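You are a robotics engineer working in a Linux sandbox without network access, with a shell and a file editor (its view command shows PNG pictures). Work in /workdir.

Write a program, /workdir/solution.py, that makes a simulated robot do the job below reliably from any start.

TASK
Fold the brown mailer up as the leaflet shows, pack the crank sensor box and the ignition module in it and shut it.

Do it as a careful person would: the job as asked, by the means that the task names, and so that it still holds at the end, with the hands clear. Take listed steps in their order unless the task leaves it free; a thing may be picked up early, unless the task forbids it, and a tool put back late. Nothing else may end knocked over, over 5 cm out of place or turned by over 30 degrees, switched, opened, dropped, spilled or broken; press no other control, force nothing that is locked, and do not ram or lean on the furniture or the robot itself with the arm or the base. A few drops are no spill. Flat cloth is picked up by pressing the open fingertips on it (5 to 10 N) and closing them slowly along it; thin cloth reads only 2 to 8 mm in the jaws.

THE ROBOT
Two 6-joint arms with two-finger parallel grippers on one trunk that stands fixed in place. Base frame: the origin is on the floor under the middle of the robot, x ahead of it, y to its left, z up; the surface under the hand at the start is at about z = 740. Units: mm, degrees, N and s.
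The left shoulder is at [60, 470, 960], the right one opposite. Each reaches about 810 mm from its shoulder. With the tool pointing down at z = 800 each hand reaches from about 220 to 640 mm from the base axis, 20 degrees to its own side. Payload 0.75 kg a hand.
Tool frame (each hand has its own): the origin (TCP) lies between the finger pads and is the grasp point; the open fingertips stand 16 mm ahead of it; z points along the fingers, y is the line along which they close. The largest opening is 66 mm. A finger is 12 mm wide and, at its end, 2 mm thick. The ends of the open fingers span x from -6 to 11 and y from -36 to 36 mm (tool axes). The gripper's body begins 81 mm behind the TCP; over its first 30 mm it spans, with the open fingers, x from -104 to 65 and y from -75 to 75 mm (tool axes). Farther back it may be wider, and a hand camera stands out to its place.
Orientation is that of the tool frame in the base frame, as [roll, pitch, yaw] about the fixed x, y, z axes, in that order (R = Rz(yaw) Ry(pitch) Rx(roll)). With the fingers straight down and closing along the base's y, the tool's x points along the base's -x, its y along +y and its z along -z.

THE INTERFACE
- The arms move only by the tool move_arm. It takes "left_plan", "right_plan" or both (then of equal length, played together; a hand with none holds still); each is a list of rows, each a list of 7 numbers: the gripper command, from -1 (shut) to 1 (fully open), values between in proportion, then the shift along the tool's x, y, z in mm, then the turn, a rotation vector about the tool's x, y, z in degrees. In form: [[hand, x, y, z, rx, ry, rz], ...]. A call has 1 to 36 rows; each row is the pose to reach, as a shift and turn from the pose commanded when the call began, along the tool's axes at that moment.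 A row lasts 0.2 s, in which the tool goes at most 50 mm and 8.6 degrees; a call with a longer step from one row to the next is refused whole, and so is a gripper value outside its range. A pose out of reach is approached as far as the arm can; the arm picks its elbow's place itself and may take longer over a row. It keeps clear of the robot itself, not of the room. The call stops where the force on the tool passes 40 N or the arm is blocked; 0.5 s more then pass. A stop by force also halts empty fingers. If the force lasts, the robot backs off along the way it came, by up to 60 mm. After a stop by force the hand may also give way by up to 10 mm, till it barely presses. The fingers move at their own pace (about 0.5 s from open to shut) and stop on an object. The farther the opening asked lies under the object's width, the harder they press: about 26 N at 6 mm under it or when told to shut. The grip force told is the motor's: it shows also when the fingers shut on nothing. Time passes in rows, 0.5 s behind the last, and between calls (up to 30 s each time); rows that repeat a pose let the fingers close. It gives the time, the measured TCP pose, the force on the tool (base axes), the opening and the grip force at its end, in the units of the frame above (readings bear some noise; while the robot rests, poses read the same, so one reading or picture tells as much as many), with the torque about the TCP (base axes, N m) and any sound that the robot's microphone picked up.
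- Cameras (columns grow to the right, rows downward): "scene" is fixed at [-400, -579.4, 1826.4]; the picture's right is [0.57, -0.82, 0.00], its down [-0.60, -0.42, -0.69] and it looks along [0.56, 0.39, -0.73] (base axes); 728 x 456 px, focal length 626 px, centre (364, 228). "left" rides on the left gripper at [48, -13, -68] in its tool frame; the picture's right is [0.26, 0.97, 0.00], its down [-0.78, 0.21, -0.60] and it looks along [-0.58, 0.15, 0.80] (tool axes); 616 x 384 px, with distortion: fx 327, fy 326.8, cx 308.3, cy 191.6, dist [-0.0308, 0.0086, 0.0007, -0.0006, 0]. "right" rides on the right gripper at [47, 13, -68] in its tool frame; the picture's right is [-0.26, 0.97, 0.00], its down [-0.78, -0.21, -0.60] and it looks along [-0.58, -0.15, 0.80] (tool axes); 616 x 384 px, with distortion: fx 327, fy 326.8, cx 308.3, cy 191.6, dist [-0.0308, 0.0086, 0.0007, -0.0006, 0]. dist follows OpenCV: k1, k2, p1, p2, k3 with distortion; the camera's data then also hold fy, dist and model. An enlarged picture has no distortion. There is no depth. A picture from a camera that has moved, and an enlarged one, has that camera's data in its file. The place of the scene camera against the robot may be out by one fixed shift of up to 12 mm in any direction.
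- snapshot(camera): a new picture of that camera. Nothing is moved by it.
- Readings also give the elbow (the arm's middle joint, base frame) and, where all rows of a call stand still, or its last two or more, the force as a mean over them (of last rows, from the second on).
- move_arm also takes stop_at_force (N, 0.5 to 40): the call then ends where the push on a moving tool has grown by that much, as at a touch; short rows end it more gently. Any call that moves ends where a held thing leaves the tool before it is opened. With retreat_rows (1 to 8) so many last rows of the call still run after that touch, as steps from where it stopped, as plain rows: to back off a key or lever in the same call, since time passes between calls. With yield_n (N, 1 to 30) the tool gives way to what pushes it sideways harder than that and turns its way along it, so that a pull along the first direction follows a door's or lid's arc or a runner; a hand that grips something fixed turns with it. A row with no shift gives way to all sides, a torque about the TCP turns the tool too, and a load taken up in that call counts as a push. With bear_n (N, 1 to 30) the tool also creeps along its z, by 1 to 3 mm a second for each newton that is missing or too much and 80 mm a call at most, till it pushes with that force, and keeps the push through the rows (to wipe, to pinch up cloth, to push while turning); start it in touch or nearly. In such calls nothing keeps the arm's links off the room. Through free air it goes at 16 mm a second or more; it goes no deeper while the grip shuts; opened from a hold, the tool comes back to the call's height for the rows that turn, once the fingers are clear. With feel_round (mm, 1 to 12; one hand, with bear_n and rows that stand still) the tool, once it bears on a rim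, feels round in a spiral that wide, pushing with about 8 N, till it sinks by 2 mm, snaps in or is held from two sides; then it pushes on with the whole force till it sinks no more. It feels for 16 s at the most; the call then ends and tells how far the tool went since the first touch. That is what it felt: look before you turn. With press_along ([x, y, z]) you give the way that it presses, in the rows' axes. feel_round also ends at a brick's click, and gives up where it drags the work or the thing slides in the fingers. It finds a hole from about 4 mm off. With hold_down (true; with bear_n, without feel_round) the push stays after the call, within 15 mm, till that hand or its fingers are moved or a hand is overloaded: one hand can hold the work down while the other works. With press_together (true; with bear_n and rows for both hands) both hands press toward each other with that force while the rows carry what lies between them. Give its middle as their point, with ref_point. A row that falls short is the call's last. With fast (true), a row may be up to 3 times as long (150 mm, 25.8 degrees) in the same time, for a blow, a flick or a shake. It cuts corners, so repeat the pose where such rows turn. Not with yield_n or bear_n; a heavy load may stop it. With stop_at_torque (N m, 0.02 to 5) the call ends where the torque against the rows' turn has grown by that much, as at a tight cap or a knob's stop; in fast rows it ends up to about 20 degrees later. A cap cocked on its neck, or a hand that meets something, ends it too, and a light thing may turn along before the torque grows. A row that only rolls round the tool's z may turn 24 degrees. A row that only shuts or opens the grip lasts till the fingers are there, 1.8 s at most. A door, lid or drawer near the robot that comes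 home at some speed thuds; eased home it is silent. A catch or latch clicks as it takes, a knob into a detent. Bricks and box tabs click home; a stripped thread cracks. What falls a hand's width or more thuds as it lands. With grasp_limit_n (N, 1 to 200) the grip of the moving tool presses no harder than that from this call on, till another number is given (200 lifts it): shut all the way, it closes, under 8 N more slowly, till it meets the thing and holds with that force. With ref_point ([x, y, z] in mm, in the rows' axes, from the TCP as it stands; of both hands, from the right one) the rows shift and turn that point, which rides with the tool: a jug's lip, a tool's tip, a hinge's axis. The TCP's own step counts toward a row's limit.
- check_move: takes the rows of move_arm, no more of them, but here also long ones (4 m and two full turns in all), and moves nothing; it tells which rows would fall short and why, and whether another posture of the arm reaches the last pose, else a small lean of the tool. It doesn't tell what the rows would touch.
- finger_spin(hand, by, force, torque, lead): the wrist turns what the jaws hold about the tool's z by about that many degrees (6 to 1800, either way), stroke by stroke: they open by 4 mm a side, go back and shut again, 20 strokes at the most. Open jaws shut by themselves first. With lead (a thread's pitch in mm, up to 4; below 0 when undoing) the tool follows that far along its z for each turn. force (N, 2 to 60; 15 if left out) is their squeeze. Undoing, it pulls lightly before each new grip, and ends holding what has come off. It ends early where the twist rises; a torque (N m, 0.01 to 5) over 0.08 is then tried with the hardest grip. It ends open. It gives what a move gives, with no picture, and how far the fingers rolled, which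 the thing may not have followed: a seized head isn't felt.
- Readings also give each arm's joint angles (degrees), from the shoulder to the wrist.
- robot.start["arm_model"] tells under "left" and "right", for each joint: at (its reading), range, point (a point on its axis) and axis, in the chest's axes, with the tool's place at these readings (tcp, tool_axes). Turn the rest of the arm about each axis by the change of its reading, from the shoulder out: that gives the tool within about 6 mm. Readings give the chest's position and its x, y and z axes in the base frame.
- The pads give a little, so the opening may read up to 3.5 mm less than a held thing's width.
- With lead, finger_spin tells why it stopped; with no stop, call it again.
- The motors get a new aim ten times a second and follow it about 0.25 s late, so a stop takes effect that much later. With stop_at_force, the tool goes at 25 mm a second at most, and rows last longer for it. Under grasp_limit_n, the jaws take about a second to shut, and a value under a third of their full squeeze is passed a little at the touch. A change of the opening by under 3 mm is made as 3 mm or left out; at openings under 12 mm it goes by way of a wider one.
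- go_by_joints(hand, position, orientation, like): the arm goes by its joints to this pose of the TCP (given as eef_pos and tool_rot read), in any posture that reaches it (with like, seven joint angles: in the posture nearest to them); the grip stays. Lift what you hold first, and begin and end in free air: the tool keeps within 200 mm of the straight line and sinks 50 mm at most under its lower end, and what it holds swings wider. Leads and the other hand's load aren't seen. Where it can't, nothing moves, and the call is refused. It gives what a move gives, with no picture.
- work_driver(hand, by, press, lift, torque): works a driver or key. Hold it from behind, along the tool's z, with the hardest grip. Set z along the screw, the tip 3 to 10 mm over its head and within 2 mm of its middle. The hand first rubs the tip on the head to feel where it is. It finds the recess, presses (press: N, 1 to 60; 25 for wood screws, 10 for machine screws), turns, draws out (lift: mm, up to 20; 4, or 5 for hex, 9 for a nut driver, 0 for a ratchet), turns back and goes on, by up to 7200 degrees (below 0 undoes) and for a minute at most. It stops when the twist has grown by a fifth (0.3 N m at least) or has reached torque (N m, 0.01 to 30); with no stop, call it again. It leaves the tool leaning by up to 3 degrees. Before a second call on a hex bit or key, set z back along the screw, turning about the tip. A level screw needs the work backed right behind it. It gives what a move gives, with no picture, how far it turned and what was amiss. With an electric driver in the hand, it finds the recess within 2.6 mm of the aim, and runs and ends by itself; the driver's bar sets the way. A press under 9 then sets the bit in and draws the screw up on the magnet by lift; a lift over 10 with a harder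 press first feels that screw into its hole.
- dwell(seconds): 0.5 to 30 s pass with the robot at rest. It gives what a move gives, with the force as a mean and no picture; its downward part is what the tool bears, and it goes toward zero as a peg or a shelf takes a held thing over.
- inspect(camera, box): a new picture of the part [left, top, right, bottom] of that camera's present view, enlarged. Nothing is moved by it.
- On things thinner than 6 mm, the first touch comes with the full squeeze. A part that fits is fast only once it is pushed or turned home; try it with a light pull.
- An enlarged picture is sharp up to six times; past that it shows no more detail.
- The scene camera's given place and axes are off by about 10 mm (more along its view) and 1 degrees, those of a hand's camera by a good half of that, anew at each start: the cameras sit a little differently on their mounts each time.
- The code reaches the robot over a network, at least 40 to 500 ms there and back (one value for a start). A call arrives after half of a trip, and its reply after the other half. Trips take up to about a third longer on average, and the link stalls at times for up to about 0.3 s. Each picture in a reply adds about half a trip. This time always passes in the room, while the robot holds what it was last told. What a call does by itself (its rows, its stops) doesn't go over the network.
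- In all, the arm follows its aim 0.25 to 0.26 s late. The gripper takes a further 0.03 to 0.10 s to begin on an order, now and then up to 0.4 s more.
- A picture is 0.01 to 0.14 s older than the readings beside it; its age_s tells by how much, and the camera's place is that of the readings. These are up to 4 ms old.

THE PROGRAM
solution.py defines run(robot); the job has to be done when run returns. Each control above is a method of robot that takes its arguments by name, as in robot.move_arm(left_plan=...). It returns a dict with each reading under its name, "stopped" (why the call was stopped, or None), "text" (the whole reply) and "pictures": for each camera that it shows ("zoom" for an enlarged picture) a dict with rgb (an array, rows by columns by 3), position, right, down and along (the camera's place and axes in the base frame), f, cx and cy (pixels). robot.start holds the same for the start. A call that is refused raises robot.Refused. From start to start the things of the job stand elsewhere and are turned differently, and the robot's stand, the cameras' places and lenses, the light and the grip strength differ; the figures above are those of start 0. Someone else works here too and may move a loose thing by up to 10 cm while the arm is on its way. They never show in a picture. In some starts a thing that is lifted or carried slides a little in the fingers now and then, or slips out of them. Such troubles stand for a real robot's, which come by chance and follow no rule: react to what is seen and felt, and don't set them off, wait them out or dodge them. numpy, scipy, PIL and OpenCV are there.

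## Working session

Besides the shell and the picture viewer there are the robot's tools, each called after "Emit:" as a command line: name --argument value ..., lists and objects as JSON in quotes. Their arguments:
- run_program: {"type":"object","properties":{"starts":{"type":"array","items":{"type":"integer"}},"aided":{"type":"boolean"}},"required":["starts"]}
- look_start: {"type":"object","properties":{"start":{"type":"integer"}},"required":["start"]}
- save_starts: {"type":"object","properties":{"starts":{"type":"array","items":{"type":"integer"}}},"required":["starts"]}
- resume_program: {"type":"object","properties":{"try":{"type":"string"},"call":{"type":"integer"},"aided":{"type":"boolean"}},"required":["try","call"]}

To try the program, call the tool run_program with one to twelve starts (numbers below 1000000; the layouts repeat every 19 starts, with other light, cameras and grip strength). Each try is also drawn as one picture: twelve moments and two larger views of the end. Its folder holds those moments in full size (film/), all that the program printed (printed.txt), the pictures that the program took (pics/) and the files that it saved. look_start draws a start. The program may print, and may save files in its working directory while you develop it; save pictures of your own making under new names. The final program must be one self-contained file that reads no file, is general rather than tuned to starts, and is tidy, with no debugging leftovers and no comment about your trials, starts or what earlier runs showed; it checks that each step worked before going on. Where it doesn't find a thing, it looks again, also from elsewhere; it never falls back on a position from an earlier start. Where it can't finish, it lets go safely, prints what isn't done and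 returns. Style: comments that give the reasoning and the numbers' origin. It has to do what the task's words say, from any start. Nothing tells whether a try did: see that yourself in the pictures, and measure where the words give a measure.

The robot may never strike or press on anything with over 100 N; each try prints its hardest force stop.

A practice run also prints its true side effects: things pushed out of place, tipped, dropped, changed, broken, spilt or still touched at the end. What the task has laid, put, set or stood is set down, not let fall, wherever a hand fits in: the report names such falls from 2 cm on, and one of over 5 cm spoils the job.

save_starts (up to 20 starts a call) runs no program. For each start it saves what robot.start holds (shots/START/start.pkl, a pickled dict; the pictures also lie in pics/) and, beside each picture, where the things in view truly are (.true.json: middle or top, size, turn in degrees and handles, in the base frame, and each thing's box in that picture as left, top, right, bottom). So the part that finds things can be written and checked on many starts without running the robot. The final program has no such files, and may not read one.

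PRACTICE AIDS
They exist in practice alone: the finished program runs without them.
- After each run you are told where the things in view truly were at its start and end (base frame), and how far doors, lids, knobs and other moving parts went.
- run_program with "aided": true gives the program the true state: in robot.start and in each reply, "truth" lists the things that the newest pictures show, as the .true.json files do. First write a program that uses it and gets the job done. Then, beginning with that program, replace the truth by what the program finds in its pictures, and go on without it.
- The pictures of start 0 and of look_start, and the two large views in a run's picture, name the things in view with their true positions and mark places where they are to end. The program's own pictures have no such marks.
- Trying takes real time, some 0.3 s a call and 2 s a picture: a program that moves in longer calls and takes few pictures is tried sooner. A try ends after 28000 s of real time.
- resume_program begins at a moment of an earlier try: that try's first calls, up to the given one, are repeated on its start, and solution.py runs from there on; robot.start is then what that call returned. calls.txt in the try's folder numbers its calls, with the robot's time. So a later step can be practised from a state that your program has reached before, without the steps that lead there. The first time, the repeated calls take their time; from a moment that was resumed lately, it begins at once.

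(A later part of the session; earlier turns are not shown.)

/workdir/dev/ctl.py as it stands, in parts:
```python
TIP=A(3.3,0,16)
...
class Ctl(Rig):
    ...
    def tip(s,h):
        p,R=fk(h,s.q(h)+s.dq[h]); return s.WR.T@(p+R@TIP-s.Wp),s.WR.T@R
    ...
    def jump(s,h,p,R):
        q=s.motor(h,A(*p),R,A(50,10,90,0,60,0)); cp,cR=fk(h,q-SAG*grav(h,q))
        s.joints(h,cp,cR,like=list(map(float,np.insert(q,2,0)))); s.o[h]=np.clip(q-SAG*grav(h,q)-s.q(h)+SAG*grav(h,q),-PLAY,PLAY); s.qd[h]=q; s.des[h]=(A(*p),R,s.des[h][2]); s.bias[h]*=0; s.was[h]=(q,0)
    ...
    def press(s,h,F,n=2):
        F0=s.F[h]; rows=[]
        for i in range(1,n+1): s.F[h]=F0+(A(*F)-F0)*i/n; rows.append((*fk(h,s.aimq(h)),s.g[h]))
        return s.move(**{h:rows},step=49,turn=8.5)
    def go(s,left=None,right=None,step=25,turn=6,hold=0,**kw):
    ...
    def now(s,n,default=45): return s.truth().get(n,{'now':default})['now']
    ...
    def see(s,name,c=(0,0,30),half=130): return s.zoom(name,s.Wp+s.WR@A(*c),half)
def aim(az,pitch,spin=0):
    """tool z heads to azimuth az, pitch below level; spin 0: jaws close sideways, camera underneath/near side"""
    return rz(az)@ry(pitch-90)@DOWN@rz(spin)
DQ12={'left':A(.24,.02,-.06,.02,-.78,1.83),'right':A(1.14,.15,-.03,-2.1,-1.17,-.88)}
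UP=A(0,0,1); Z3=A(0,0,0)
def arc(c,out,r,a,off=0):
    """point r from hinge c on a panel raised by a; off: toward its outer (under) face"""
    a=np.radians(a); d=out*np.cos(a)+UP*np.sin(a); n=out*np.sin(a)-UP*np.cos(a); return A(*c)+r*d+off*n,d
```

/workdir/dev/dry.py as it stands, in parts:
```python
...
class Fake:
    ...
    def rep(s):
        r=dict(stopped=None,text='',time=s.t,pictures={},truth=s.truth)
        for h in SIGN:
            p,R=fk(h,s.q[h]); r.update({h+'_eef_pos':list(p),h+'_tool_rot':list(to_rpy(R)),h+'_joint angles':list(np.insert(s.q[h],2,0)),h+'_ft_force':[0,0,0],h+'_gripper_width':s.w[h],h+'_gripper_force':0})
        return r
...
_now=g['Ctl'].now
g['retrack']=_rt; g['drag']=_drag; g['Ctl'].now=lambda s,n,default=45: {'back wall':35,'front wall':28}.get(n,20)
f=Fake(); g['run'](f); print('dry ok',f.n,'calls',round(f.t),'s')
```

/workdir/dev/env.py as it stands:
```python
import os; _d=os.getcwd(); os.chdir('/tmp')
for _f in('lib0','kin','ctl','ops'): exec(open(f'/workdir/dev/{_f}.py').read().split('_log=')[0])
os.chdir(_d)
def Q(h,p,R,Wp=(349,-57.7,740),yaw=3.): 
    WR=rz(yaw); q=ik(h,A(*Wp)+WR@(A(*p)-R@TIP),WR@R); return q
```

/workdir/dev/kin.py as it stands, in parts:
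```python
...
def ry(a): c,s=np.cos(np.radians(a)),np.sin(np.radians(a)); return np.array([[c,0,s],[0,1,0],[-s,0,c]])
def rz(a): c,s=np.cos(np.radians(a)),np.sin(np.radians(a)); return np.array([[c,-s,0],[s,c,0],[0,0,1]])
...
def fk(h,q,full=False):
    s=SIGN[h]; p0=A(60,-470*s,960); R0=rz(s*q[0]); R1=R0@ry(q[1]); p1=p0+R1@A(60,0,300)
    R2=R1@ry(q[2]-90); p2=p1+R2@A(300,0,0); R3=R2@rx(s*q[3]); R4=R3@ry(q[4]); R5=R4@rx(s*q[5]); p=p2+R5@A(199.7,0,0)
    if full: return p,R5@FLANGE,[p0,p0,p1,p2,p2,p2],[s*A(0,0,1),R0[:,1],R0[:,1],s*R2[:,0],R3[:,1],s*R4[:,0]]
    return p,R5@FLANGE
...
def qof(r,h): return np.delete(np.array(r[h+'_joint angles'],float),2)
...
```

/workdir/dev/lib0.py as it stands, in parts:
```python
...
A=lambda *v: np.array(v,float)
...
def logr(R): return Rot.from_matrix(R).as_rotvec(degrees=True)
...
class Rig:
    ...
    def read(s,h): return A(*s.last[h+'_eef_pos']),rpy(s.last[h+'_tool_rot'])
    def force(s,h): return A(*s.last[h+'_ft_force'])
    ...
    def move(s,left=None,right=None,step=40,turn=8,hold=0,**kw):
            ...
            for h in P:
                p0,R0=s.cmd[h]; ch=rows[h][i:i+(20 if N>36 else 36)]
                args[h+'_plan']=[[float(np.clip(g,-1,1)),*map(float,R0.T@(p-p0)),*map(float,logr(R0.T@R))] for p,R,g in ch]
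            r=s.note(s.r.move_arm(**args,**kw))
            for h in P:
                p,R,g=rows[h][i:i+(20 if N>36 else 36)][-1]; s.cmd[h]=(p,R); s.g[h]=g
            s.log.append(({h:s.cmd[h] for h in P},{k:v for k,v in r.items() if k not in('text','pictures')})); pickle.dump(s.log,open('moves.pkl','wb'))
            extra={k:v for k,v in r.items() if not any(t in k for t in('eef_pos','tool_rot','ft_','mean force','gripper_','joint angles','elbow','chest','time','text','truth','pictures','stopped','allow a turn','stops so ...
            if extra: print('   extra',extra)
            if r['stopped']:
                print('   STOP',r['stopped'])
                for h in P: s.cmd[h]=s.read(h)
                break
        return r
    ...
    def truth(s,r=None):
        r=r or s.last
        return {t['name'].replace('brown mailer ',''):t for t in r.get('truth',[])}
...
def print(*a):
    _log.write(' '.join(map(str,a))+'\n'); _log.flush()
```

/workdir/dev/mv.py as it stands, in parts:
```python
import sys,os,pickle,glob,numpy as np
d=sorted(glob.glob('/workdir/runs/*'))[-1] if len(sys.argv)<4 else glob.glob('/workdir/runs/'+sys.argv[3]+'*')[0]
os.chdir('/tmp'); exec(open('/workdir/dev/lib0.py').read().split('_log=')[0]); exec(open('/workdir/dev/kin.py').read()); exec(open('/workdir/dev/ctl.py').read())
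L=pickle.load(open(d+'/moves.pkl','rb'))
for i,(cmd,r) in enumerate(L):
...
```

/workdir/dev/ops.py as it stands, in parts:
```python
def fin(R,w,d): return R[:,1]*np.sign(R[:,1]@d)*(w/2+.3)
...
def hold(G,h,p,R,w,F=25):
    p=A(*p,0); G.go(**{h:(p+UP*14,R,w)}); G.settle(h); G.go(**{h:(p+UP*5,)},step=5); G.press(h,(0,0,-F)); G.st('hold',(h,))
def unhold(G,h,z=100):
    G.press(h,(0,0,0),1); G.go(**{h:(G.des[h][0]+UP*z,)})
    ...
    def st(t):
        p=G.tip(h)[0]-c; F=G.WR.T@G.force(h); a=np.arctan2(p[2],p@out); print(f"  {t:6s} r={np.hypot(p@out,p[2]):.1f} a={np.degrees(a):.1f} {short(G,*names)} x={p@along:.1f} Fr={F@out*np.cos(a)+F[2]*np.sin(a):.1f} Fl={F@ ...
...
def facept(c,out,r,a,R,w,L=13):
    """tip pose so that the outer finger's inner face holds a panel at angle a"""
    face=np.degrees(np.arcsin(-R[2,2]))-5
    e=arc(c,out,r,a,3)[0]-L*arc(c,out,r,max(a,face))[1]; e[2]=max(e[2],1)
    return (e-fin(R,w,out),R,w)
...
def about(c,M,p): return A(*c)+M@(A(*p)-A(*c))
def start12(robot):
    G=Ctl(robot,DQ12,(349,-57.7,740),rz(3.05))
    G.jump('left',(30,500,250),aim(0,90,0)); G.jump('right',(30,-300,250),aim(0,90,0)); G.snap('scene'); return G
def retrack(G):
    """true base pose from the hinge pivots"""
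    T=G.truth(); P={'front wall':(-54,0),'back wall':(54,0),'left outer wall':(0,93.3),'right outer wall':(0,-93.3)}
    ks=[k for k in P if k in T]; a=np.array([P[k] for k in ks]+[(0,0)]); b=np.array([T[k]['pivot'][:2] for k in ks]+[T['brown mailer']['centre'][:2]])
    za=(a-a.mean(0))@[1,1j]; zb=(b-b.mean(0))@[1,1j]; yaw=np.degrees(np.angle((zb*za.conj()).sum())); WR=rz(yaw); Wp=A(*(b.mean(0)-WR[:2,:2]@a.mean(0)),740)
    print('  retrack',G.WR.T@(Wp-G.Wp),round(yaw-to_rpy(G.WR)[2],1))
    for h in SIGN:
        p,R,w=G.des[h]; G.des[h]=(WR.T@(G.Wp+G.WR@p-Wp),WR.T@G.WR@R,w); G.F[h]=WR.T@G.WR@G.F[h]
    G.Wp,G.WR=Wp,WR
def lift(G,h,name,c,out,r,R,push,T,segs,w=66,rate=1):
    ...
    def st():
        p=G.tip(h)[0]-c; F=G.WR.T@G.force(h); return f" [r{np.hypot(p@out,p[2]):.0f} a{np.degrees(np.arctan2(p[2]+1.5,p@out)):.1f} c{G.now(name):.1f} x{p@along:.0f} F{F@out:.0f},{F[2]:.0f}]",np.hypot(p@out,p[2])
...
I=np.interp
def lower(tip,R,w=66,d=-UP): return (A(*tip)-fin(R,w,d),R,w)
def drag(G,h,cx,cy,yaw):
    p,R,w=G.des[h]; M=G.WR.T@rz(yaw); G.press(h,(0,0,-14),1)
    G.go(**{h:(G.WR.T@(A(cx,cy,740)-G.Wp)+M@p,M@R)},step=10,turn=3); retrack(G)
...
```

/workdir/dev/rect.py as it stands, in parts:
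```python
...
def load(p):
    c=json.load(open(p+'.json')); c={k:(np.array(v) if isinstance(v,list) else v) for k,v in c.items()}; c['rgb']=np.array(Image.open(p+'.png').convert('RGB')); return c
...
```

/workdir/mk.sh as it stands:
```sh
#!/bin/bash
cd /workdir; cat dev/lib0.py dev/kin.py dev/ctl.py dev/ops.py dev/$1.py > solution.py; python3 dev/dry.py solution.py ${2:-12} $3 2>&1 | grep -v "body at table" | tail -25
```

View /tmp/m.png

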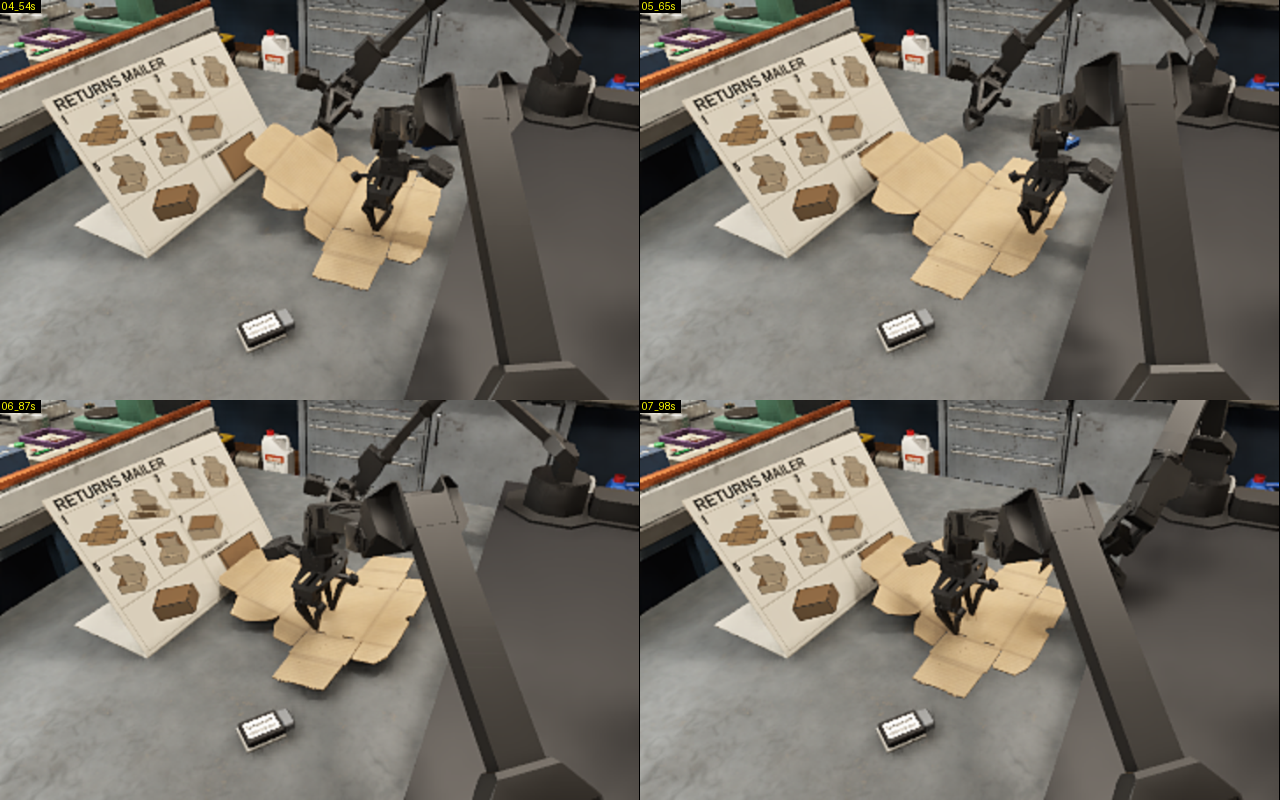

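```bash
cd /workdir; cat > dev/tr.py <<'E'
import sys,glob; exec(open('/workdir/dev/env.py').read())
d=sorted(glob.glob('/workdir/runs/*'))[-1]; L=pickle.load(open(d+'/moves.pkl','rb'))
for i,(cmd,r) in enumerate(L):
    if int(sys.argv[1])<=r['time']<=int(sys.argv[2]):
        T={t['name'].replace('brown mailer ',''):t for t in r['truth']}; o=''
        for h in cmd:
            p,R=fk(h,qof(r,h)+DQ12[h]); t=p+R@TIP; w=r[h+'_gripper_width']/2; o+=f" {h[0]} {t+w*R[:,1]} {t-w*R[:,1]}"
        for n in sys.argv[3:]:
            if n in T: o+=f" | {n} {T[n].get('handles',[T[n]['centre']])[0]} {T[n].get('now')}"
        print(round(r['time'],1),o)
E
python3 dev/tr.py 54 84 'right lid wing' 'back wall' 'tuck flap'
```

```text
54.0  r [ 488.2 -133.1  863.2] [ 516.9 -142.8  804.6] | right lid wing [513.0, -174.0, 815.0] 16.4 | back wall [431.0, -53.0, 757.0] 29.4 | tuck flap [590.0, -44.0, 849.0] -0.9
55.2  r [ 493.  -203.5  860.6] [ 521.6 -213.2  801.9] | right lid wing [515.0, -174.0, 813.0] 16.2 | back wall [431.0, -53.0, 756.0] 28.1
56.0  l [328.1 -51.  742.2] [324.7  14.9 742.5] | right lid wing [515.0, -174.0, 813.0] 16.2 | back wall [431.0, -53.0, 756.0] 28.1
58.3  l [366.   -1.6 742.5] [367.2  64.  742.5] | right lid wing [534.0, -153.0, 805.0] 16.0 | back wall [462.0, -22.0, 755.0] 24.5
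59.1  l [384.8   7.5 745.3] [384.3  73.5 745.3] | right lid wing [536.0, -152.0, 805.0] 16.0 | back wall [464.0, -21.0, 755.0] 24.5
60.1  l [383.6   9.  770.8] [383.3  75.  771.1] | right lid wing [536.0, -152.0, 805.0] 16.0 | back wall [464.0, -21.0, 755.0] 24.5
61.8  l [289.8 -43.4 754.1] [294.1  22.4 754.2] | right lid wing [536.0, -152.0, 805.0] 16.0 | back wall [464.0, -21.0, 755.0] 24.5
62.9  l [289.3 -42.4 752.1] [293.6  23.4 752.5] | right lid wing [536.0, -152.0, 805.0] 16.0 | back wall [464.0, -21.0, 755.0] 24.5
63.9  l [288.4 -43.  752.2] [292.2  22.9 752.4] | right lid wing [536.0, -152.0, 805.0] 16.0 | back wall [464.0, -21.0, 755.0] 24.5
64.9  l [288.4 -43.  752.2] [292.2  22.9 752.4] | right lid wing [536.0, -152.0, 805.0] 16.0 | back wall [464.0, -21.0, 755.0] 24.5
66.0  l [289.3 -44.8 745.5] [293.   21.1 745.2] | right lid wing [536.0, -152.0, 805.0] 16.0 | back wall [464.0, -21.0, 755.0] 24.5
67.0  l [288.5 -43.8 742.6] [292.4  21.9 742.6] | right lid wing [536.0, -152.0, 805.0] 16.0 | back wall [464.0, -21.0, 755.0] 24.5
68.7  r [ 521.6 -111.   845. ] [ 542.3 -121.1  783.1] | right lid wing [536.0, -152.0, 805.0] 16.0 | back wall [464.0, -21.0, 755.0] 24.5 | tuck flap [632.0, -32.0, 829.0] -0.9
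73.7  r [ 298.2 -105.   979.5] [ 362.3 -111.3  965.2] | back wall [465.0, -21.0, 752.0] 19.5
76.5  r [ 446.7 -110.2  935.5] [ 492.4 -119.7  888.8] | right lid wing [542.0, -153.0, 794.0] 15.9 | back wall [465.0, -21.0, 752.0] 19.5
77.3  l [288.2 -44.6 744. ] [292.1  21.2 743.9] | right lid wing [542.0, -153.0, 794.0] 15.9 | back wall [465.0, -21.0, 752.0] 19.5
78.6  l [287.5 -45.4 802.1] [291.5  20.5 802.2] | right lid wing [542.0, -153.0, 794.0] 15.9 | back wall [465.0, -21.0, 752.0] 19.5 | tuck flap [640.0, -33.0, 809.0] -0.9
81.4  r [ 524.6 -113.1  841.5] [ 544.6 -123.   779.4] | right lid wing [549.0, -153.0, 767.0] 4.3 | back wall [465.0, -20.0, 747.0] 19.7 | tuck flap [646.0, -31.0, 779.0] -0.0
82.7  r [ 521.3 -190.3  836.9] [ 540.6 -200.4  774.6] | right lid wing [548.0, -158.0, 773.0] 11.2 | back wall [465.0, -25.0, 747.0] 19.9
```

```bash
cd /workdir; python3 - <<'E'
s=open('/workdir/dev/ops.py').read()
s=s[:s.index('def drag(')]
s+='''def drag(G,h,cx,cy,yaw,F=10):
    G.press(h,(0,0,-F),1); p,R=G.tip(h); M=G.WR.T@rz(yaw); goal=G.WR.T@(A(cx,cy,740)-G.Wp)+M@p; goalR=M@R; goal[2]=G.des[h][0][2]; ep=Z3; ea=0
    for i in range(4):
        G.go(**{h:(goal+ep,rz(ea)@goalR)},step=12,turn=3); p,R=G.tip(h); e=(goal-p)*A(1,1,0); a=logr(goalR@R.T)[2]; print('  drag',e,round(a,1),G.ang().split()[0])
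        if np.linalg.norm(e)<3 and abs(a)<1: break
        ep=ep+e; ea+=a
    G.go(**{h:(A(p[0],p[1],goal[2]),rz(-a)@goalR)}); retrack(G)
FC=A(-54,0,1.5); BC=A(54,0,1.5)
def stage1(G):
    h='right'; R=aim(90,80,90)
    G.jump('left',(150,60,120),aim(-55,50,0)); G.jump('right',(181,-150,120),R)
    hold(G,'left',(175,30),aim(-55,50,0),66,28)
    if not lift(G,h,'right lid wing',(181,-82,1.5),-Y,53.5,R,18,4,(60,),rate=1.7): return
    G.go(right=[lower((181,-160,25),aim(90,60,90)),lower((181,-150,8),aim(90,32,90)),lower((181,-135,2),aim(90,30,90)),lower((181,-102,2),aim(90,30,90))],step=15)
    unhold(G,'left',40); Rh=aim(-90,90,90); G.go(left=[((60,40,50),aim(-70,70,40)),((-88,0,30),Rh)]); hold(G,'left',(-88,0),Rh,66,13)
    def F(a,c): return lower(about(c,ry(-a),(181,I(a,[0,20],[-102,-92]),3)),aim(90,I(a,[0,15,40],[30,15,6]),90-.85*a),66,ry(-a)@-UP)
    G.go(right=[F(a,FC) for a in(2,5,10,20,30,40,50,60,69)],step=15); G.st('rise')
    G.go(right=[F(a,FC) for a in(55,45,35,27)],step=20); unhold(G,'left',60)
    G.go(right=[F(a,FC) for a in(20,10,5,0)],step=15); G.st('down',(h,)); retrack(G)
    Rh=aim(-90,43,0); G.go(left=((-22,80,60),Rh,50)); hold(G,'left',(-22,78),Rh,50,22)
    G.go(right=[F(a,BC) for a in(2,5,10,20,30,40,50,60,70,80,90,100)]+[(F(112,BC)[0],F(100,BC)[1]),(F(118,BC)[0],)],step=15); G.st('bw')
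    G.go(right=[F(a,BC) for a in(100,90,80,70,60,50,42)],step=20); G.go(right=(G.des[h][0]-Y*70,)); G.st('bw rest',(h,))
    drag(G,'left',400,0,0); unhold(G,'left',40)
def crease(G,h,name,P,ang,n,Fs):
    for F in Fs:
        a=ang(); G.go(**{h:(*P(min(a+8,178)),-n(a)*F)},hold=1); print('  crease',F,round(ang()),G.tip(h)[0],np.round(G.WR.T@G.force(h)),G.ang())
    a=ang(); G.go(**{h:(*P(a),Z3)}); return a
def frontwall(G,Fs):
    h='right'; G.jump('left',(20,58,80),aim(-90,90,-90)); G.go(left=(None,None,66)); hold(G,'left',(36,58),aim(-90,90,-90),66,25)
    c=A(-54,-58,1.5); R=aim(0,70,-90); RR=lambda a: aim(0,I(a,[25,60],[70,60]),-90)
    F=lambda a: facept(c,-X,63,a,RR(a),66,I(a,[60,130],[15,9]))
    a=G.now('front wall',22); G.go(right=(G.des[h][0]+A(0,-20,50),))
    G.jump(h,*lower((-110,-70,120),R)[:2]); G.go(right=[lower((-119,-58,40),R),lower((-118,-58,10),R),F(a)],step=15); G.st('fw0',(h,))
    G.go(right=[F(b)+(-arc(c,-X,1,b)[1]*I(b,[50,70],[4,0])-arc(Z3,-X,0,b,4)[0],) for b in np.linspace(a,135,16)],step=15); G.st('fw',(h,))
    def ang(): p,R=G.tip(h); p=p+fin(R,66,-X)-c; return np.degrees(np.arctan2(p[2],-p[0]))+2
    top=crease(G,h,'front wall',F,ang,lambda a: arc(Z3,-X,0,a,1)[0],Fs)
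    G.go(right=[F(b) for b in np.linspace(top,top/2-10,8)],step=15); G.st('fw rest',(h,))
    G.go(right=(G.des[h][0]+A(-5,0,70),)); unhold(G,'left',80); retrack(G)
def backwall(G,Fs):
    h='right'; Rh=aim(-90,50,0); G.jump('left',(0,170,90),Rh); hold(G,'left',(0,150),Rh,66,28)
    def P(a,y=None,r=None):
        R=aim(I(a,[50,100,140,170],[90,105,105,90]),I(a,[60,100,150],[8,25,58]),35)
        return (about(BC,ry(-a),(54+(r or I(a,[112,138],[127,53])),y or I(a,[95,115,138],[-90,-75,-55]),-1)),R,0)
    a=G.now('back wall')-10; G.jump(h,A(60,-200,130),P(a)[1]); G.go(right=[P(a,-170),P(a)])
    for seg in(np.linspace(a,112,8),np.linspace(116,140,8)): G.go(right=[P(a) for a in seg],step=15); G.st('bw2',(h,))
    def ang(): p=G.tip(h)[0]-BC; return np.degrees(np.arctan2(p[2],p[0]))+2
    top=crease(G,h,'back wall',lambda a: P(a,-55,53),ang,lambda a: arc(Z3,X,0,a,1)[0],Fs)
    a=top/2-12; G.go(right=[P(b,-55,53) for b in np.linspace(top,100,7)]+[P(a,-80,80)],step=15); G.st('bw2 rest',(h,))
    G.go(right=P(a,-170)); unhold(G,'left',60); retrack(G)
'''
open('/workdir/dev/ops.py','w').write(s)
s=open('/workdir/dev/lib0.py').read()
s=s.replace("            if extra: print('   extra',extra)\n","            if extra: print('   extra',extra)\n            if any('out of reach' in k for k in extra): r['stopped']='short'\n")
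open('/workdir/dev/lib0.py','w').write(s)
s=open('/workdir/dev/dry.py').read()
s=s.replace("{'back wall':35,'front wall':28}","{'back wall':52,'front wall':24}")
open('/workdir/dev/dry.py','w').write(s)
E
cat > dev/e14.py <<'E'
def run(robot):
    G=start12(robot); stage1(G); frontwall(G,(5,9,13,17,21,25)); backwall(G,(5,9,13,17,21,25)); G.see('end',(0,0,80),200)
E
./mk.sh e14
```

```text
!! call 48: hands near (np.float64(13.0), (np.int64(59), np.int64(84)))
!! call 49: hands near (np.float64(21.0), (np.int64(59), np.int64(84)))
!! call 50: hands near (np.float64(14.0), (np.int64(54), np.int64(13)))
!! call 51: hands near (np.float64(18.0), (np.int64(54), np.int64(13)))
!! call 67: right body low 737.9477186798172
!! call 68: right body low 696.7910975529987
Traceback (most recent call last):
  File "/workdir/dev/dry.py", line 62, in <module>
    f=Fake(); g['run'](f); print('dry ok',f.n,'calls',round(f.t),'s')
              ~~~~~~~~^^^
  File "solution.py", line 322, in run
    G=start12(robot); stage1(G); frontwall(G,(5,9,13,17,21,25)); backwall(G,(5,9,13,17,21,25)); G.see('end',(0,0,80),200)
                                                                 ~~~~~~~~^^^^^^^^^^^^^^^^^^^^^
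  File "solution.py", line 318, in backwall
    top=crease(G,h,'back wall',lambda a: P(a,-55,53),ang,lambda a: arc(Z3,X,0,a,1)[0],Fs)
  File "solution.py", line 297, in crease
    a=ang(); G.go(**{h:(*P(min(a+8,178)),-n(a)*F)},hold=1); print('  crease',F,round(ang()),G.tip(h)[0],np.round(G.WR.T@G.force(h)),G.ang())
             ~~~~^^^^^^^^^^^^^^^^^^^^^^^^^^^^^^^^^^^^^^^^^
  File "solution.py", line 176, in go
    f=j/k; s.F[h]=FF[h][0]*(1-f)+FF[h][1]*f; q=s.motor(h,a[0]+f*(b[0]-a[0]),a[1]@rotv(w*f),s.qd[h])
                                               ~~~~~~~^^^^^^^^^^^^^^^^^^^^^^^^^^^^^^^^^^^^^^^^^^^^^
  File "solution.py", line 149, in motor
    if q is None or np.any(q<QLO) or np.any(q>QHI): raise ValueError(f'out of reach {h} {p} {q}')
                                                    ^^^^^^^^^^^^^^^^^^^^^^^^^^^^^^^^^^^^^^^^^^^^^
ValueError: out of reach right [ 32.8 -55.  -43.9] [  28.3   70.7   85.2  113.1   71.4 -122.7]
```

Emit:
run_program --starts '[12]' --aided true

```text
start 12: the program crashed; ended at 126 s after 76 calls; force stops 0; side effects: pk box left side is still touched; pk box left roll is still touched; picture: runs/025_start12/film.png
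truly, at the start (base frame, mm): brown mailer middle [349.0, -58.0, 741.0], turned -87.0 degrees; crank sensor box middle [336.0, -364.0, 749.0], turned 153.0 degrees; brown mailer inside top [353.0, -57.0, 743.0], turned -87.0 degrees; ignition module middle [399.0, 300.0, 748.0], turned -128.0 degrees; brown mailer left wall top middle [340.0, 102.0, 742.0], turned to -0.0 degrees (shut 90.0, open 0.0); brown mailer left outer wall middle [342.0, 67.0, 742.0], turned to -0.0 degrees (shut 90.0, open 0.0); brown mailer left inner wall middle [338.0, 136.0, 742.0], turned to -0.0 degrees (shut 90.0, open 0.0); brown mailer left front ear middle [259.0, 51.0, 742.0], turned to -0.0 degrees (shut 90.0, open 0.0); brown mailer left back ear middle [427.0, 60.0, 741.0], turned to 0.0 degrees (shut 90.0, open 0.0); brown mailer front wall middle [264.0, -62.0, 741.0], turned to 0.0 degrees (shut 90.0, open 0.0); brown mailer back wall middle [434.0, -53.0, 741.0], turned to -0.0 degrees (shut 90.0, open 0.0); brown mailer left lid wing middle [513.0, 57.0, 741.0], turned to 0.0 degrees (shut 90.0, open 0.0); brown mailer right inner wall middle [359.0, -252.0, 741.0], turned to -0.0 degrees (shut 90.0, open 0.0); brown mailer right wall top middle [358.0, -217.0, 741.0], turned to -0.0 degrees (shut 90.0, open 0.0); brown mailer right outer wall middle [356.0, -183.0, 741.0], turned to -0.0 degrees (shut 90.0, open 0.0); brown mailer right front ear middle [271.0, -176.0, 741.0], turned to -0.0 degrees (shut 90.0, open 0.0)
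truly, at the end (base frame, mm): brown mailer middle [372.0, -64.0, 742.0], turned -76.0 degrees; crank sensor box middle [336.0, -364.0, 749.0], turned 153.0 degrees; brown mailer inside top [376.0, -63.0, 743.0], turned -76.0 degrees; ignition module middle [399.0, 300.0, 748.0], turned -128.0 degrees; brown mailer left wall top middle [334.0, 92.0, 741.0], turned to 0.4 degrees (shut 90.0, open 0.0); brown mailer left inner wall middle [326.0, 125.0, 742.0], turned to 0.0 degrees (shut 90.0, open 0.0); brown mailer left outer wall middle [342.0, 58.0, 741.0], turned to -0.0 degrees (shut 90.0, open 0.0); brown mailer left front ear middle [271.0, 29.0, 762.0], turned to 0.0 degrees (shut 90.0, open 0.0); brown mailer left back ear middle [418.0, 64.0, 763.0], turned to -1.4 degrees (shut 90.0, open 0.0); brown mailer right lid wing middle [520.0, -135.0, 831.0], turned to 19.6 degrees (shut 90.0, open 0.0); brown mailer right inner wall middle [417.0, -252.0, 742.0], turned to 0.0 degrees (shut 90.0, open 0.0); brown mailer right back ear middle [471.0, -157.0, 763.0], turned to 0.0 degrees (shut 90.0, open 0.0); brown mailer left lid wing middle [476.0, 70.0, 826.0], turned to -1.2 degrees (shut 90.0, open 0.0); brown mailer right outer wall middle [401.0, -185.0, 742.0], turned to 0.0 degrees (shut 90.0, open 0.0); brown mailer front wall middle [297.0, -82.0, 763.0], turned to 43.7 degrees (shut 90.0, open 0.0); brown mailer back wall middle [445.0, -46.0, 765.0], turned to 46.8 degrees (shut 90.0, open 0.0)
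truly, parts that move: brown mailer left wall top turns from 90 (shut) to 0 (open) degrees: -0 at the start, -0 to 0.4 on the way, 0.4 at the end; brown mailer left outer wall turns from 90 (shut) to 0 (open) degrees: -0 at the start, -0 to 0.7 on the way, -0 at the end; brown mailer left inner wall turns from 90 (shut) to 0 (open) degrees: -0 at the start, -0 to -0 on the way, 0 at the end; brown mailer left front ear turns from 90 (shut) to 0 (open) degrees: -0 at the start, -0 to -0 on the way, 0 at the end; brown mailer left back ear turns from 90 (shut) to 0 (open) degrees: 0 at the start, -5 to 0.1 on the way, -1.4 at the end; brown mailer front wall turns from 90 (shut) to 0 (open) degrees: 0 at the start, 0 to 87.4 on the way, 43.7 at the end; brown mailer back wall turns from 90 (shut) to 0 (open) degrees: -0 at the start, -0 to 109.6 on the way, 46.8 at the end; brown mailer left lid wing turns from 90 (shut) to 0 (open) degrees: 0 at the start, -4.4 to 0.1 on the way, -1.2 at the end
Traceback (most recent call last):
  File "solution.py", line 322, in run
    G=start12(robot); stage1(G); frontwall(G,(5,9,13,17,21,25)); backwall(G,(5,9,13,17,21,25)); G.see('end',(0,0,80),200)
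                                                                 ~~~~~~~~^^^^^^^^^^^^^^^^^^^^^
  File "solution.py", line 315, in backwall
    a=G.now('back wall')-10; G.jump(h,A(60,-200,130),P(a)[1]); G.go(right=[P(a,-170),P(a)])
                                                               ~~~~^^^^^^^^^^^^^^^^^^^^^^^^
  File "solution.py", line 176, in go
    f=j/k; s.F[h]=FF[h][0]*(1-f)+FF[h][1]*f; q=s.motor(h,a[0]+f*(b[0]-a[0]),a[1]@rotv(w*f),s.qd[h])
                                               ~~~~~~~^^^^^^^^^^^^^^^^^^^^^^^^^^^^^^^^^^^^^^^^^^^^^
  File "solution.py", line 149, in motor
    if q is None or np.any(q<QLO) or np.any(q>QHI): raise ValueError(f'out of reach {h} {p} {q}')
                                                    ^^^^^^^^^^^^^^^^^^^^^^^^^^^^^^^^^^^^^^^^^^^^^
ValueError: out of reach right [ 157.2 -170.    75.6] [  7.3  70.5  50.8  79.9  91.1 -86.8]
```

```bash
cd /workdir; cd $(ls -d runs/* | tail -1); cat log.txt
```

```text
hold      t=14 | L [176.9  29.8   6.2] e=[ 1.9 -0.2  1.2] F=[ 4. -5. 23.] w=66 B[0 0 2]/-0/0
right lid wing push 18  [r51 a2.3 c1.5 x-2 F13,0] [r50 a45.8 c42.6 x1 F14,9] rest 18.0 B[1
hold      t=44 | L [-88.9   1.3   2.5] e=[-0.9  1.3 -2.5] F=[ 2. -3. 15.] w=66 B[1 1 2]/-0/0 RLW=18
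rise      t=49 | L [-88.9   1.3   2.7] e=[-0.9  1.3 -2.3] F=[ 1. -2. 15.] w=66 | R [  4.9 -93.9 237.7] e=[ 4.5 -3.7 -1. ] F=[ 5.  0. -3.] w=66 B[-28   0  50]/-0/63 BW=8 FW=62 L=3 RLW=28 TF=-1
down      t=56 | R [180.5 -85.8  32.9] e=[-0.5 -0.5  1.1] F=[-4. -1.  2.] w=66 B[-1  0  2]/-1/0 FW=26 L=1 RLW=20 TF=-1
  retrack [-0.8 -0.7  0. ] -1.0
hold      t=66 | L [-22.8  75.8   6.7] e=[-0.8 -2.2  1.7] F=[ 2. -2. 24.] w=51 B[ 0 -1  1]/-0/0 FW=26 L=1 RLW=20 TF=-1
bw        t=71 | L [-23.6  75.7   6.7] e=[-1.6 -2.3  1.7] F=[ 1. -1. 24.] w=51 | R [-34.  -95.6 108.1] e=[ 5.7 -3.   1.1] F=[ 3. -1.  3.] w=66 B[-3 -1  1]/-2/0 BW=110 FW=26 LLW=-4 LOW=1 RLW=33
bw rest   t=76 | R [ 130.  -160.7  113. ] e=[ 2.1 -1.5 -1.5] F=[ 3.  0. -3.] w=66 B[-3 -1  1]/-2/0 BW=49 FW=26 LLW=-1 LOW=1 L=1 RLW=20 TF=-1
  drag [-1.4  1.3 -0. ] -0.3 B[-3
  retrack [-3.1  1.2  0. ] -2.6
hold      t=93 | L [35.8 58.4  2.9] e=[-0.2  0.4 -2.1] F=[-1.  2. 22.] w=66 B[1 0 1]/-0/0 BW=48 FW=26 LBE=-1 LLW=-1 L=1 RLW=20 TF=-1
   extra {'right hand out of reach, approached as far as the arm can': "row 7 (row 7: the arm would meet the robot's body; short by 4.0 mm and 0.0 degrees)"}
   STOP short
fw0       t=99 | R [-87.6 -58.9  45.2] e=[0. 0. 0.] F=[0. 0. 1.] w=66 B[1 0 1]/-0/0 BW=48 FW=26 LBE=-1 LLW=-1 L=1
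   extra {'right hand out of reach, approached as far as the arm can': "row 1 (row 1: the arm would meet the robot's body; short by 4.0 mm and 0.0 degrees)"}
   STOP short
fw        t=100 | R [-82.3 -59.1  35.6] e=[0. 0. 0.] F=[-1. -2.  3.] w=66 B[1 0 1]/-0/0 BW=48 FW=26 LBE=-1 LLW=-1 L=1
   extra {'right hand out of reach, approached as far as the arm can': "row 1 (row 1: the arm would meet the robot's body; short by 17.0 mm and 2.0 degrees)"}
   STOP short
  crease 5 23 [-82.3 -59.   35.4] [-1. -2.  5.] B[1 0 1]/-0/0 BW=48 FW=26 LBE=-1 LLW=-1 L=1
  crease 9 28 [-73.3 -50.5  38.9] [-12.  -9.  19.] B[1 0 1]/-0/0 BW=48 FW=32 LBE=-1 LLW=-1 L=1
  crease 13 35 [-66.4 -50.2  43.3] [-4.  1.  1.] B[1 0 1]/-0/0 BW=48 FW=39 LBE=-1 LLW=-1 L=1
  crease 17 52 [-53.2 -53.7  50.8] [-2.  2. -2.] B[1 0 1]/-0/0 BW=48 FW=52 LBE=-1 LLW=-1 L=1
  crease 21 85 [-31.6 -58.1  64.8] [-1.  4. -6.] B[ 5 -2  2]/2/1 BW=48 FW=75 LBE=-1 LLW=-1 L=1
  crease 25 126 [ 10.  -74.1  73.8] [-3. -2. -4.] B[26 -6  2]/14/0 BW=47 FW=87 LBE=-1 LLW=-1
fw rest   t=109 | R [-53.7 -59.   48.4] e=[ 3.2 -1.  -4.5] F=[0. 1. 1.] w=66 B[26 -6  2]/14/0 BW=47 FW=44 LBE=-1 LLW=-1
  retrack [26.  -6.1  0. ] 14.0
hold      t=123 | L [  0.1 150.8   5.8] e=[0.1 0.8 0.8] F=[-1. -3. 31.] w=66 B[ 1 -1  2]/1/0 BW=47 FW=44 LBE=-1 LLW=-1
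```

```bash
cd /workdir
cat > dev/e15.py <<'E'
def run(robot):
    G=start12(robot); h='right'
    G.jump(h,(20,0,80),aim(0,90,0))
    for R0,w,F in((aim(0,90,0),66,8),(aim(0,90,0),66,16),(aim(90,90,0),66,8),(aim(0,90,0),30,8),(aim(0,90,0),0,8),(aim(0,80,0),66,8)):
        hold(G,h,(20,0),R0,w,F); o=''
        for d,a in((A(0,60,0),0),(A(-50,0,0),0),(A(0,0,0),20),(A(50,-60,0),-20)):
            p0,Ra=G.tip(h); T0=G.truth()['brown mailer']; G.go(right=(G.des[h][0]+d,rz(a)@G.des[h][1]),step=8,turn=2)
            p1,Rb=G.tip(h); T1=G.truth()['brown mailer']; o+=f" [{(p1-p0)[:2]} {logr(Rb@Ra.T)[2]:.0f} -> {(G.WR.T@(A(*T1['centre'])-T0['centre']))[:2]} {T1['yaw']-T0['yaw']:.0f} F{np.round(G.force(h))}]"
        print(w,F,o); unhold(G,h,20); retrack(G)
E
./mk.sh e15
```

```text
dry ok 58 calls 108 s
```

Emit:
run_program --starts '[12]' --aided true

```text
start 12: the program ran to its end; ended at 114 s after 72 calls; force stops 0; side effects: none; picture: runs/026_start12/film.png
truly, at the start (base frame, mm): brown mailer middle [349.0, -58.0, 741.0], turned -87.0 degrees; crank sensor box middle [336.0, -364.0, 749.0], turned 153.0 degrees; brown mailer inside top [353.0, -57.0, 743.0], turned -87.0 degrees; ignition module middle [399.0, 300.0, 748.0], turned -128.0 degrees; brown mailer left wall top middle [340.0, 102.0, 742.0], turned to -0.0 degrees (shut 90.0, open 0.0); brown mailer left outer wall middle [342.0, 67.0, 742.0], turned to -0.0 degrees (shut 90.0, open 0.0); brown mailer left inner wall middle [338.0, 136.0, 742.0], turned to -0.0 degrees (shut 90.0, open 0.0); brown mailer left front ear middle [259.0, 51.0, 742.0], turned to -0.0 degrees (shut 90.0, open 0.0); brown mailer left back ear middle [427.0, 60.0, 741.0], turned to 0.0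 degrees (shut 90.0, open 0.0); brown mailer front wall middle [264.0, -62.0, 741.0], turned to 0.0 degrees (shut 90.0, open 0.0); brown mailer back wall middle [434.0, -53.0, 741.0], turned to -0.0 degrees (shut 90.0, open 0.0); brown mailer left lid wing middle [513.0, 57.0, 741.0], turned to 0.0 degrees (shut 90.0, open 0.0); brown mailer right inner wall middle [359.0, -252.0, 741.0], turned to -0.0 degrees (shut 90.0, open 0.0); brown mailer right wall top middle [358.0, -217.0, 741.0], turned to -0.0 degrees (shut 90.0, open 0.0); brown mailer right outer wall middle [356.0, -183.0, 741.0], turned to -0.0 degrees (shut 90.0, open 0.0); brown mailer right front ear middle [271.0, -176.0, 741.0], turned to -0.0 degrees (shut 90.0, open 0.0)
truly, at the end (base frame, mm): brown mailer middle [295.0, 9.0, 742.0], turned -84.0 degrees; crank sensor box middle [336.0, -364.0, 749.0], turned 153.0 degrees; brown mailer inside top [299.0, 10.0, 743.0], turned -84.0 degrees; ignition module middle [399.0, 300.0, 748.0], turned -128.0 degrees; brown mailer back wall middle [380.0, 18.0, 741.0], turned to 0.0 degrees (shut 90.0, open 0.0); brown mailer right back ear middle [391.0, -95.0, 742.0], turned to 0.1 degrees (shut 90.0, open 0.0); brown mailer right outer wall middle [308.0, -115.0, 742.0], turned to 0.0 degrees (shut 90.0, open 0.0); brown mailer lid middle [464.0, 27.0, 742.0], turned to 0.0 degrees (shut 90.0, open 0.0); brown mailer front wall middle [211.0, 0.0, 742.0], turned to 0.0 degrees (shut 90.0, open 0.0); brown mailer left back ear middle [367.0, 131.0, 742.0], turned to 0.1 degrees (shut 90.0, open 0.0); brown mailer left outer wall middle [282.0, 134.0, 742.0], turned to 0.1 degrees (shut 90.0, open 0.0); brown mailer right wall top middle [312.0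, -150.0, 742.0], turned to 0.0 degrees (shut 90.0, open 0.0); brown mailer right lid wing middle [475.0, -78.0, 742.0], turned to 0.0 degrees (shut 90.0, open 0.0); brown mailer right front ear middle [223.0, -113.0, 742.0], turned to 0.0 degrees (shut 90.0, open 0.0); brown mailer left lid wing middle [453.0, 131.0, 742.0], turned to 0.0 degrees (shut 90.0, open 0.0); brown mailer left wall top middle [279.0, 168.0, 742.0], turned to -0.0 degrees (shut 90.0, open 0.0)
truly, parts that move: brown mailer left wall top turns from 90 (shut) to 0 (open) degrees: -0 at the start, -0 to -0 on the way, -0 at the end; brown mailer left outer wall turns from 90 (shut) to 0 (open) degrees: -0 at the start, -0 to 0.1 on the way, 0.1 at the end; brown mailer left inner wall turns from 90 (shut) to 0 (open) degrees: -0 at the start, -0 to -0 on the way, -0 at the end; brown mailer left front ear turns from 90 (shut) to 0 (open) degrees: -0 at the start, -0 to -0 on the way, 0 at the end; brown mailer left back ear turns from 90 (shut) to 0 (open) degrees: 0 at the start, 0 to 0.1 on the way, 0.1 at the end; brown mailer front wall turns from 90 (shut) to 0 (open) degrees: 0 at the start, 0 to 0 on the way, 0 at the end; brown mailer back wall turns from 90 (shut) to 0 (open) degrees: -0 at the start, -0 to -0 on the way, 0 at the end; brown mailer left lid wing turns from 90 (shut) to 0 (open) degrees: 0 at the start, 0 to 0 on the way, 0 at the end
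```

```bash
cd /workdir; cd $(ls -d runs/* | tail -1); grep -v ^hold log.txt
```

```text
66 8  [[ 7.5 53.8] -1 -> [ 6.5 47.7] -2 F[-2. -6.  7.]] [[-47.5   1.9] -0 -> [-38.9   3.1] 3 F[4. 3. 5.]] [[-10.2   4.5] 21 -> [-6.1 -1.7] 1 F[-2. -4.  3.]] [[ 42.4 -51.8] -19 -> [ 35.2 -34.9] -3 F[-1.  3.  5.]]
  retrack [-1.5 13.   0. ] -0.9
66 16  [[12.3 49.8] -1 -> [11.8 47.6] -1 F[-3. -8. 17.]] [[-44.4   1. ] -0 -> [-39.    1.5] 2 F[ 7.  3. 10.]] [[-3.1  3.2] 20 -> [-11.    0.4] 2 F[ 4. -1. 11.]] [[ 19.4 -41.6] -17 -> [ 10.6 -36.4] -1 F[0. 7. 9.]]
  retrack [-25.4  12.    0. ] 1.6
66 8  [[ 5.1 52.7] -1 -> [ 5.8 42.7] -2 F[-3. -8.  8.]] [[-45.4   1.7] 0 -> [-33.9   2.2] 2 F[4. 4. 4.]] [[-10.4   6. ] 20 -> [-2.   0.1] 0 F[2. 4. 5.]] [[ 43.3 -56.4] -19 -> [ 27.9 -32.9] -3 F[1. 5. 4.]]
  retrack [-2.3 11.   0. ] -2.5
30 8  [[ 6.1 54.4] -1 -> [ 7.  48.9] -2 F[-3. -8.  6.]] [[-44.7   1.3] -0 -> [-35.    1.7] 2 F[5. 5. 4.]] [[-10.2   4.7] 21 -> [-3.   0.1] 1 F[-1. -3.  4.]] [[ 40.8 -54.6] -19 -> [ 26.2 -40.6] 1 F[0. 5. 6.]]
  retrack [-3.8  9.1  0. ] 1.9
0 8  [[ 8.2 54.4] -1 -> [ 8.8 50.6] -1 F[ -3. -10.  10.]] [[-46.5   0.9] -0 -> [-35.9   1.9] 0 F[5. 4. 5.]] [[-12.9   6.3] 21 -> [0.1 1. ] 0 F[-1. -2.  7.]] [[ 42.2 -54. ] -19 -> [ 30.  -37.7] 1 F[0. 6. 6.]]
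  retrack [ 3.  15.1  0. ] -0.4
66 8  [[ 7.4 53.4] -1 -> [ 8.2 46.7] -1 F[ -3. -10.  11.]] [[-40.4   2.3] -0 -> [-31.9   2.5] 2 F[5. 5. 6.]] [[-7.2  1.6] 20 -> [-12.1  -2.4] 2 F[4. 6. 5.]] [[ 28.9 -49.1] -18 -> [ 14.3 -36.7] 0 F[-1.  5.  6.]]
  retrack [-20.4   9.    0. ] 3.1
```

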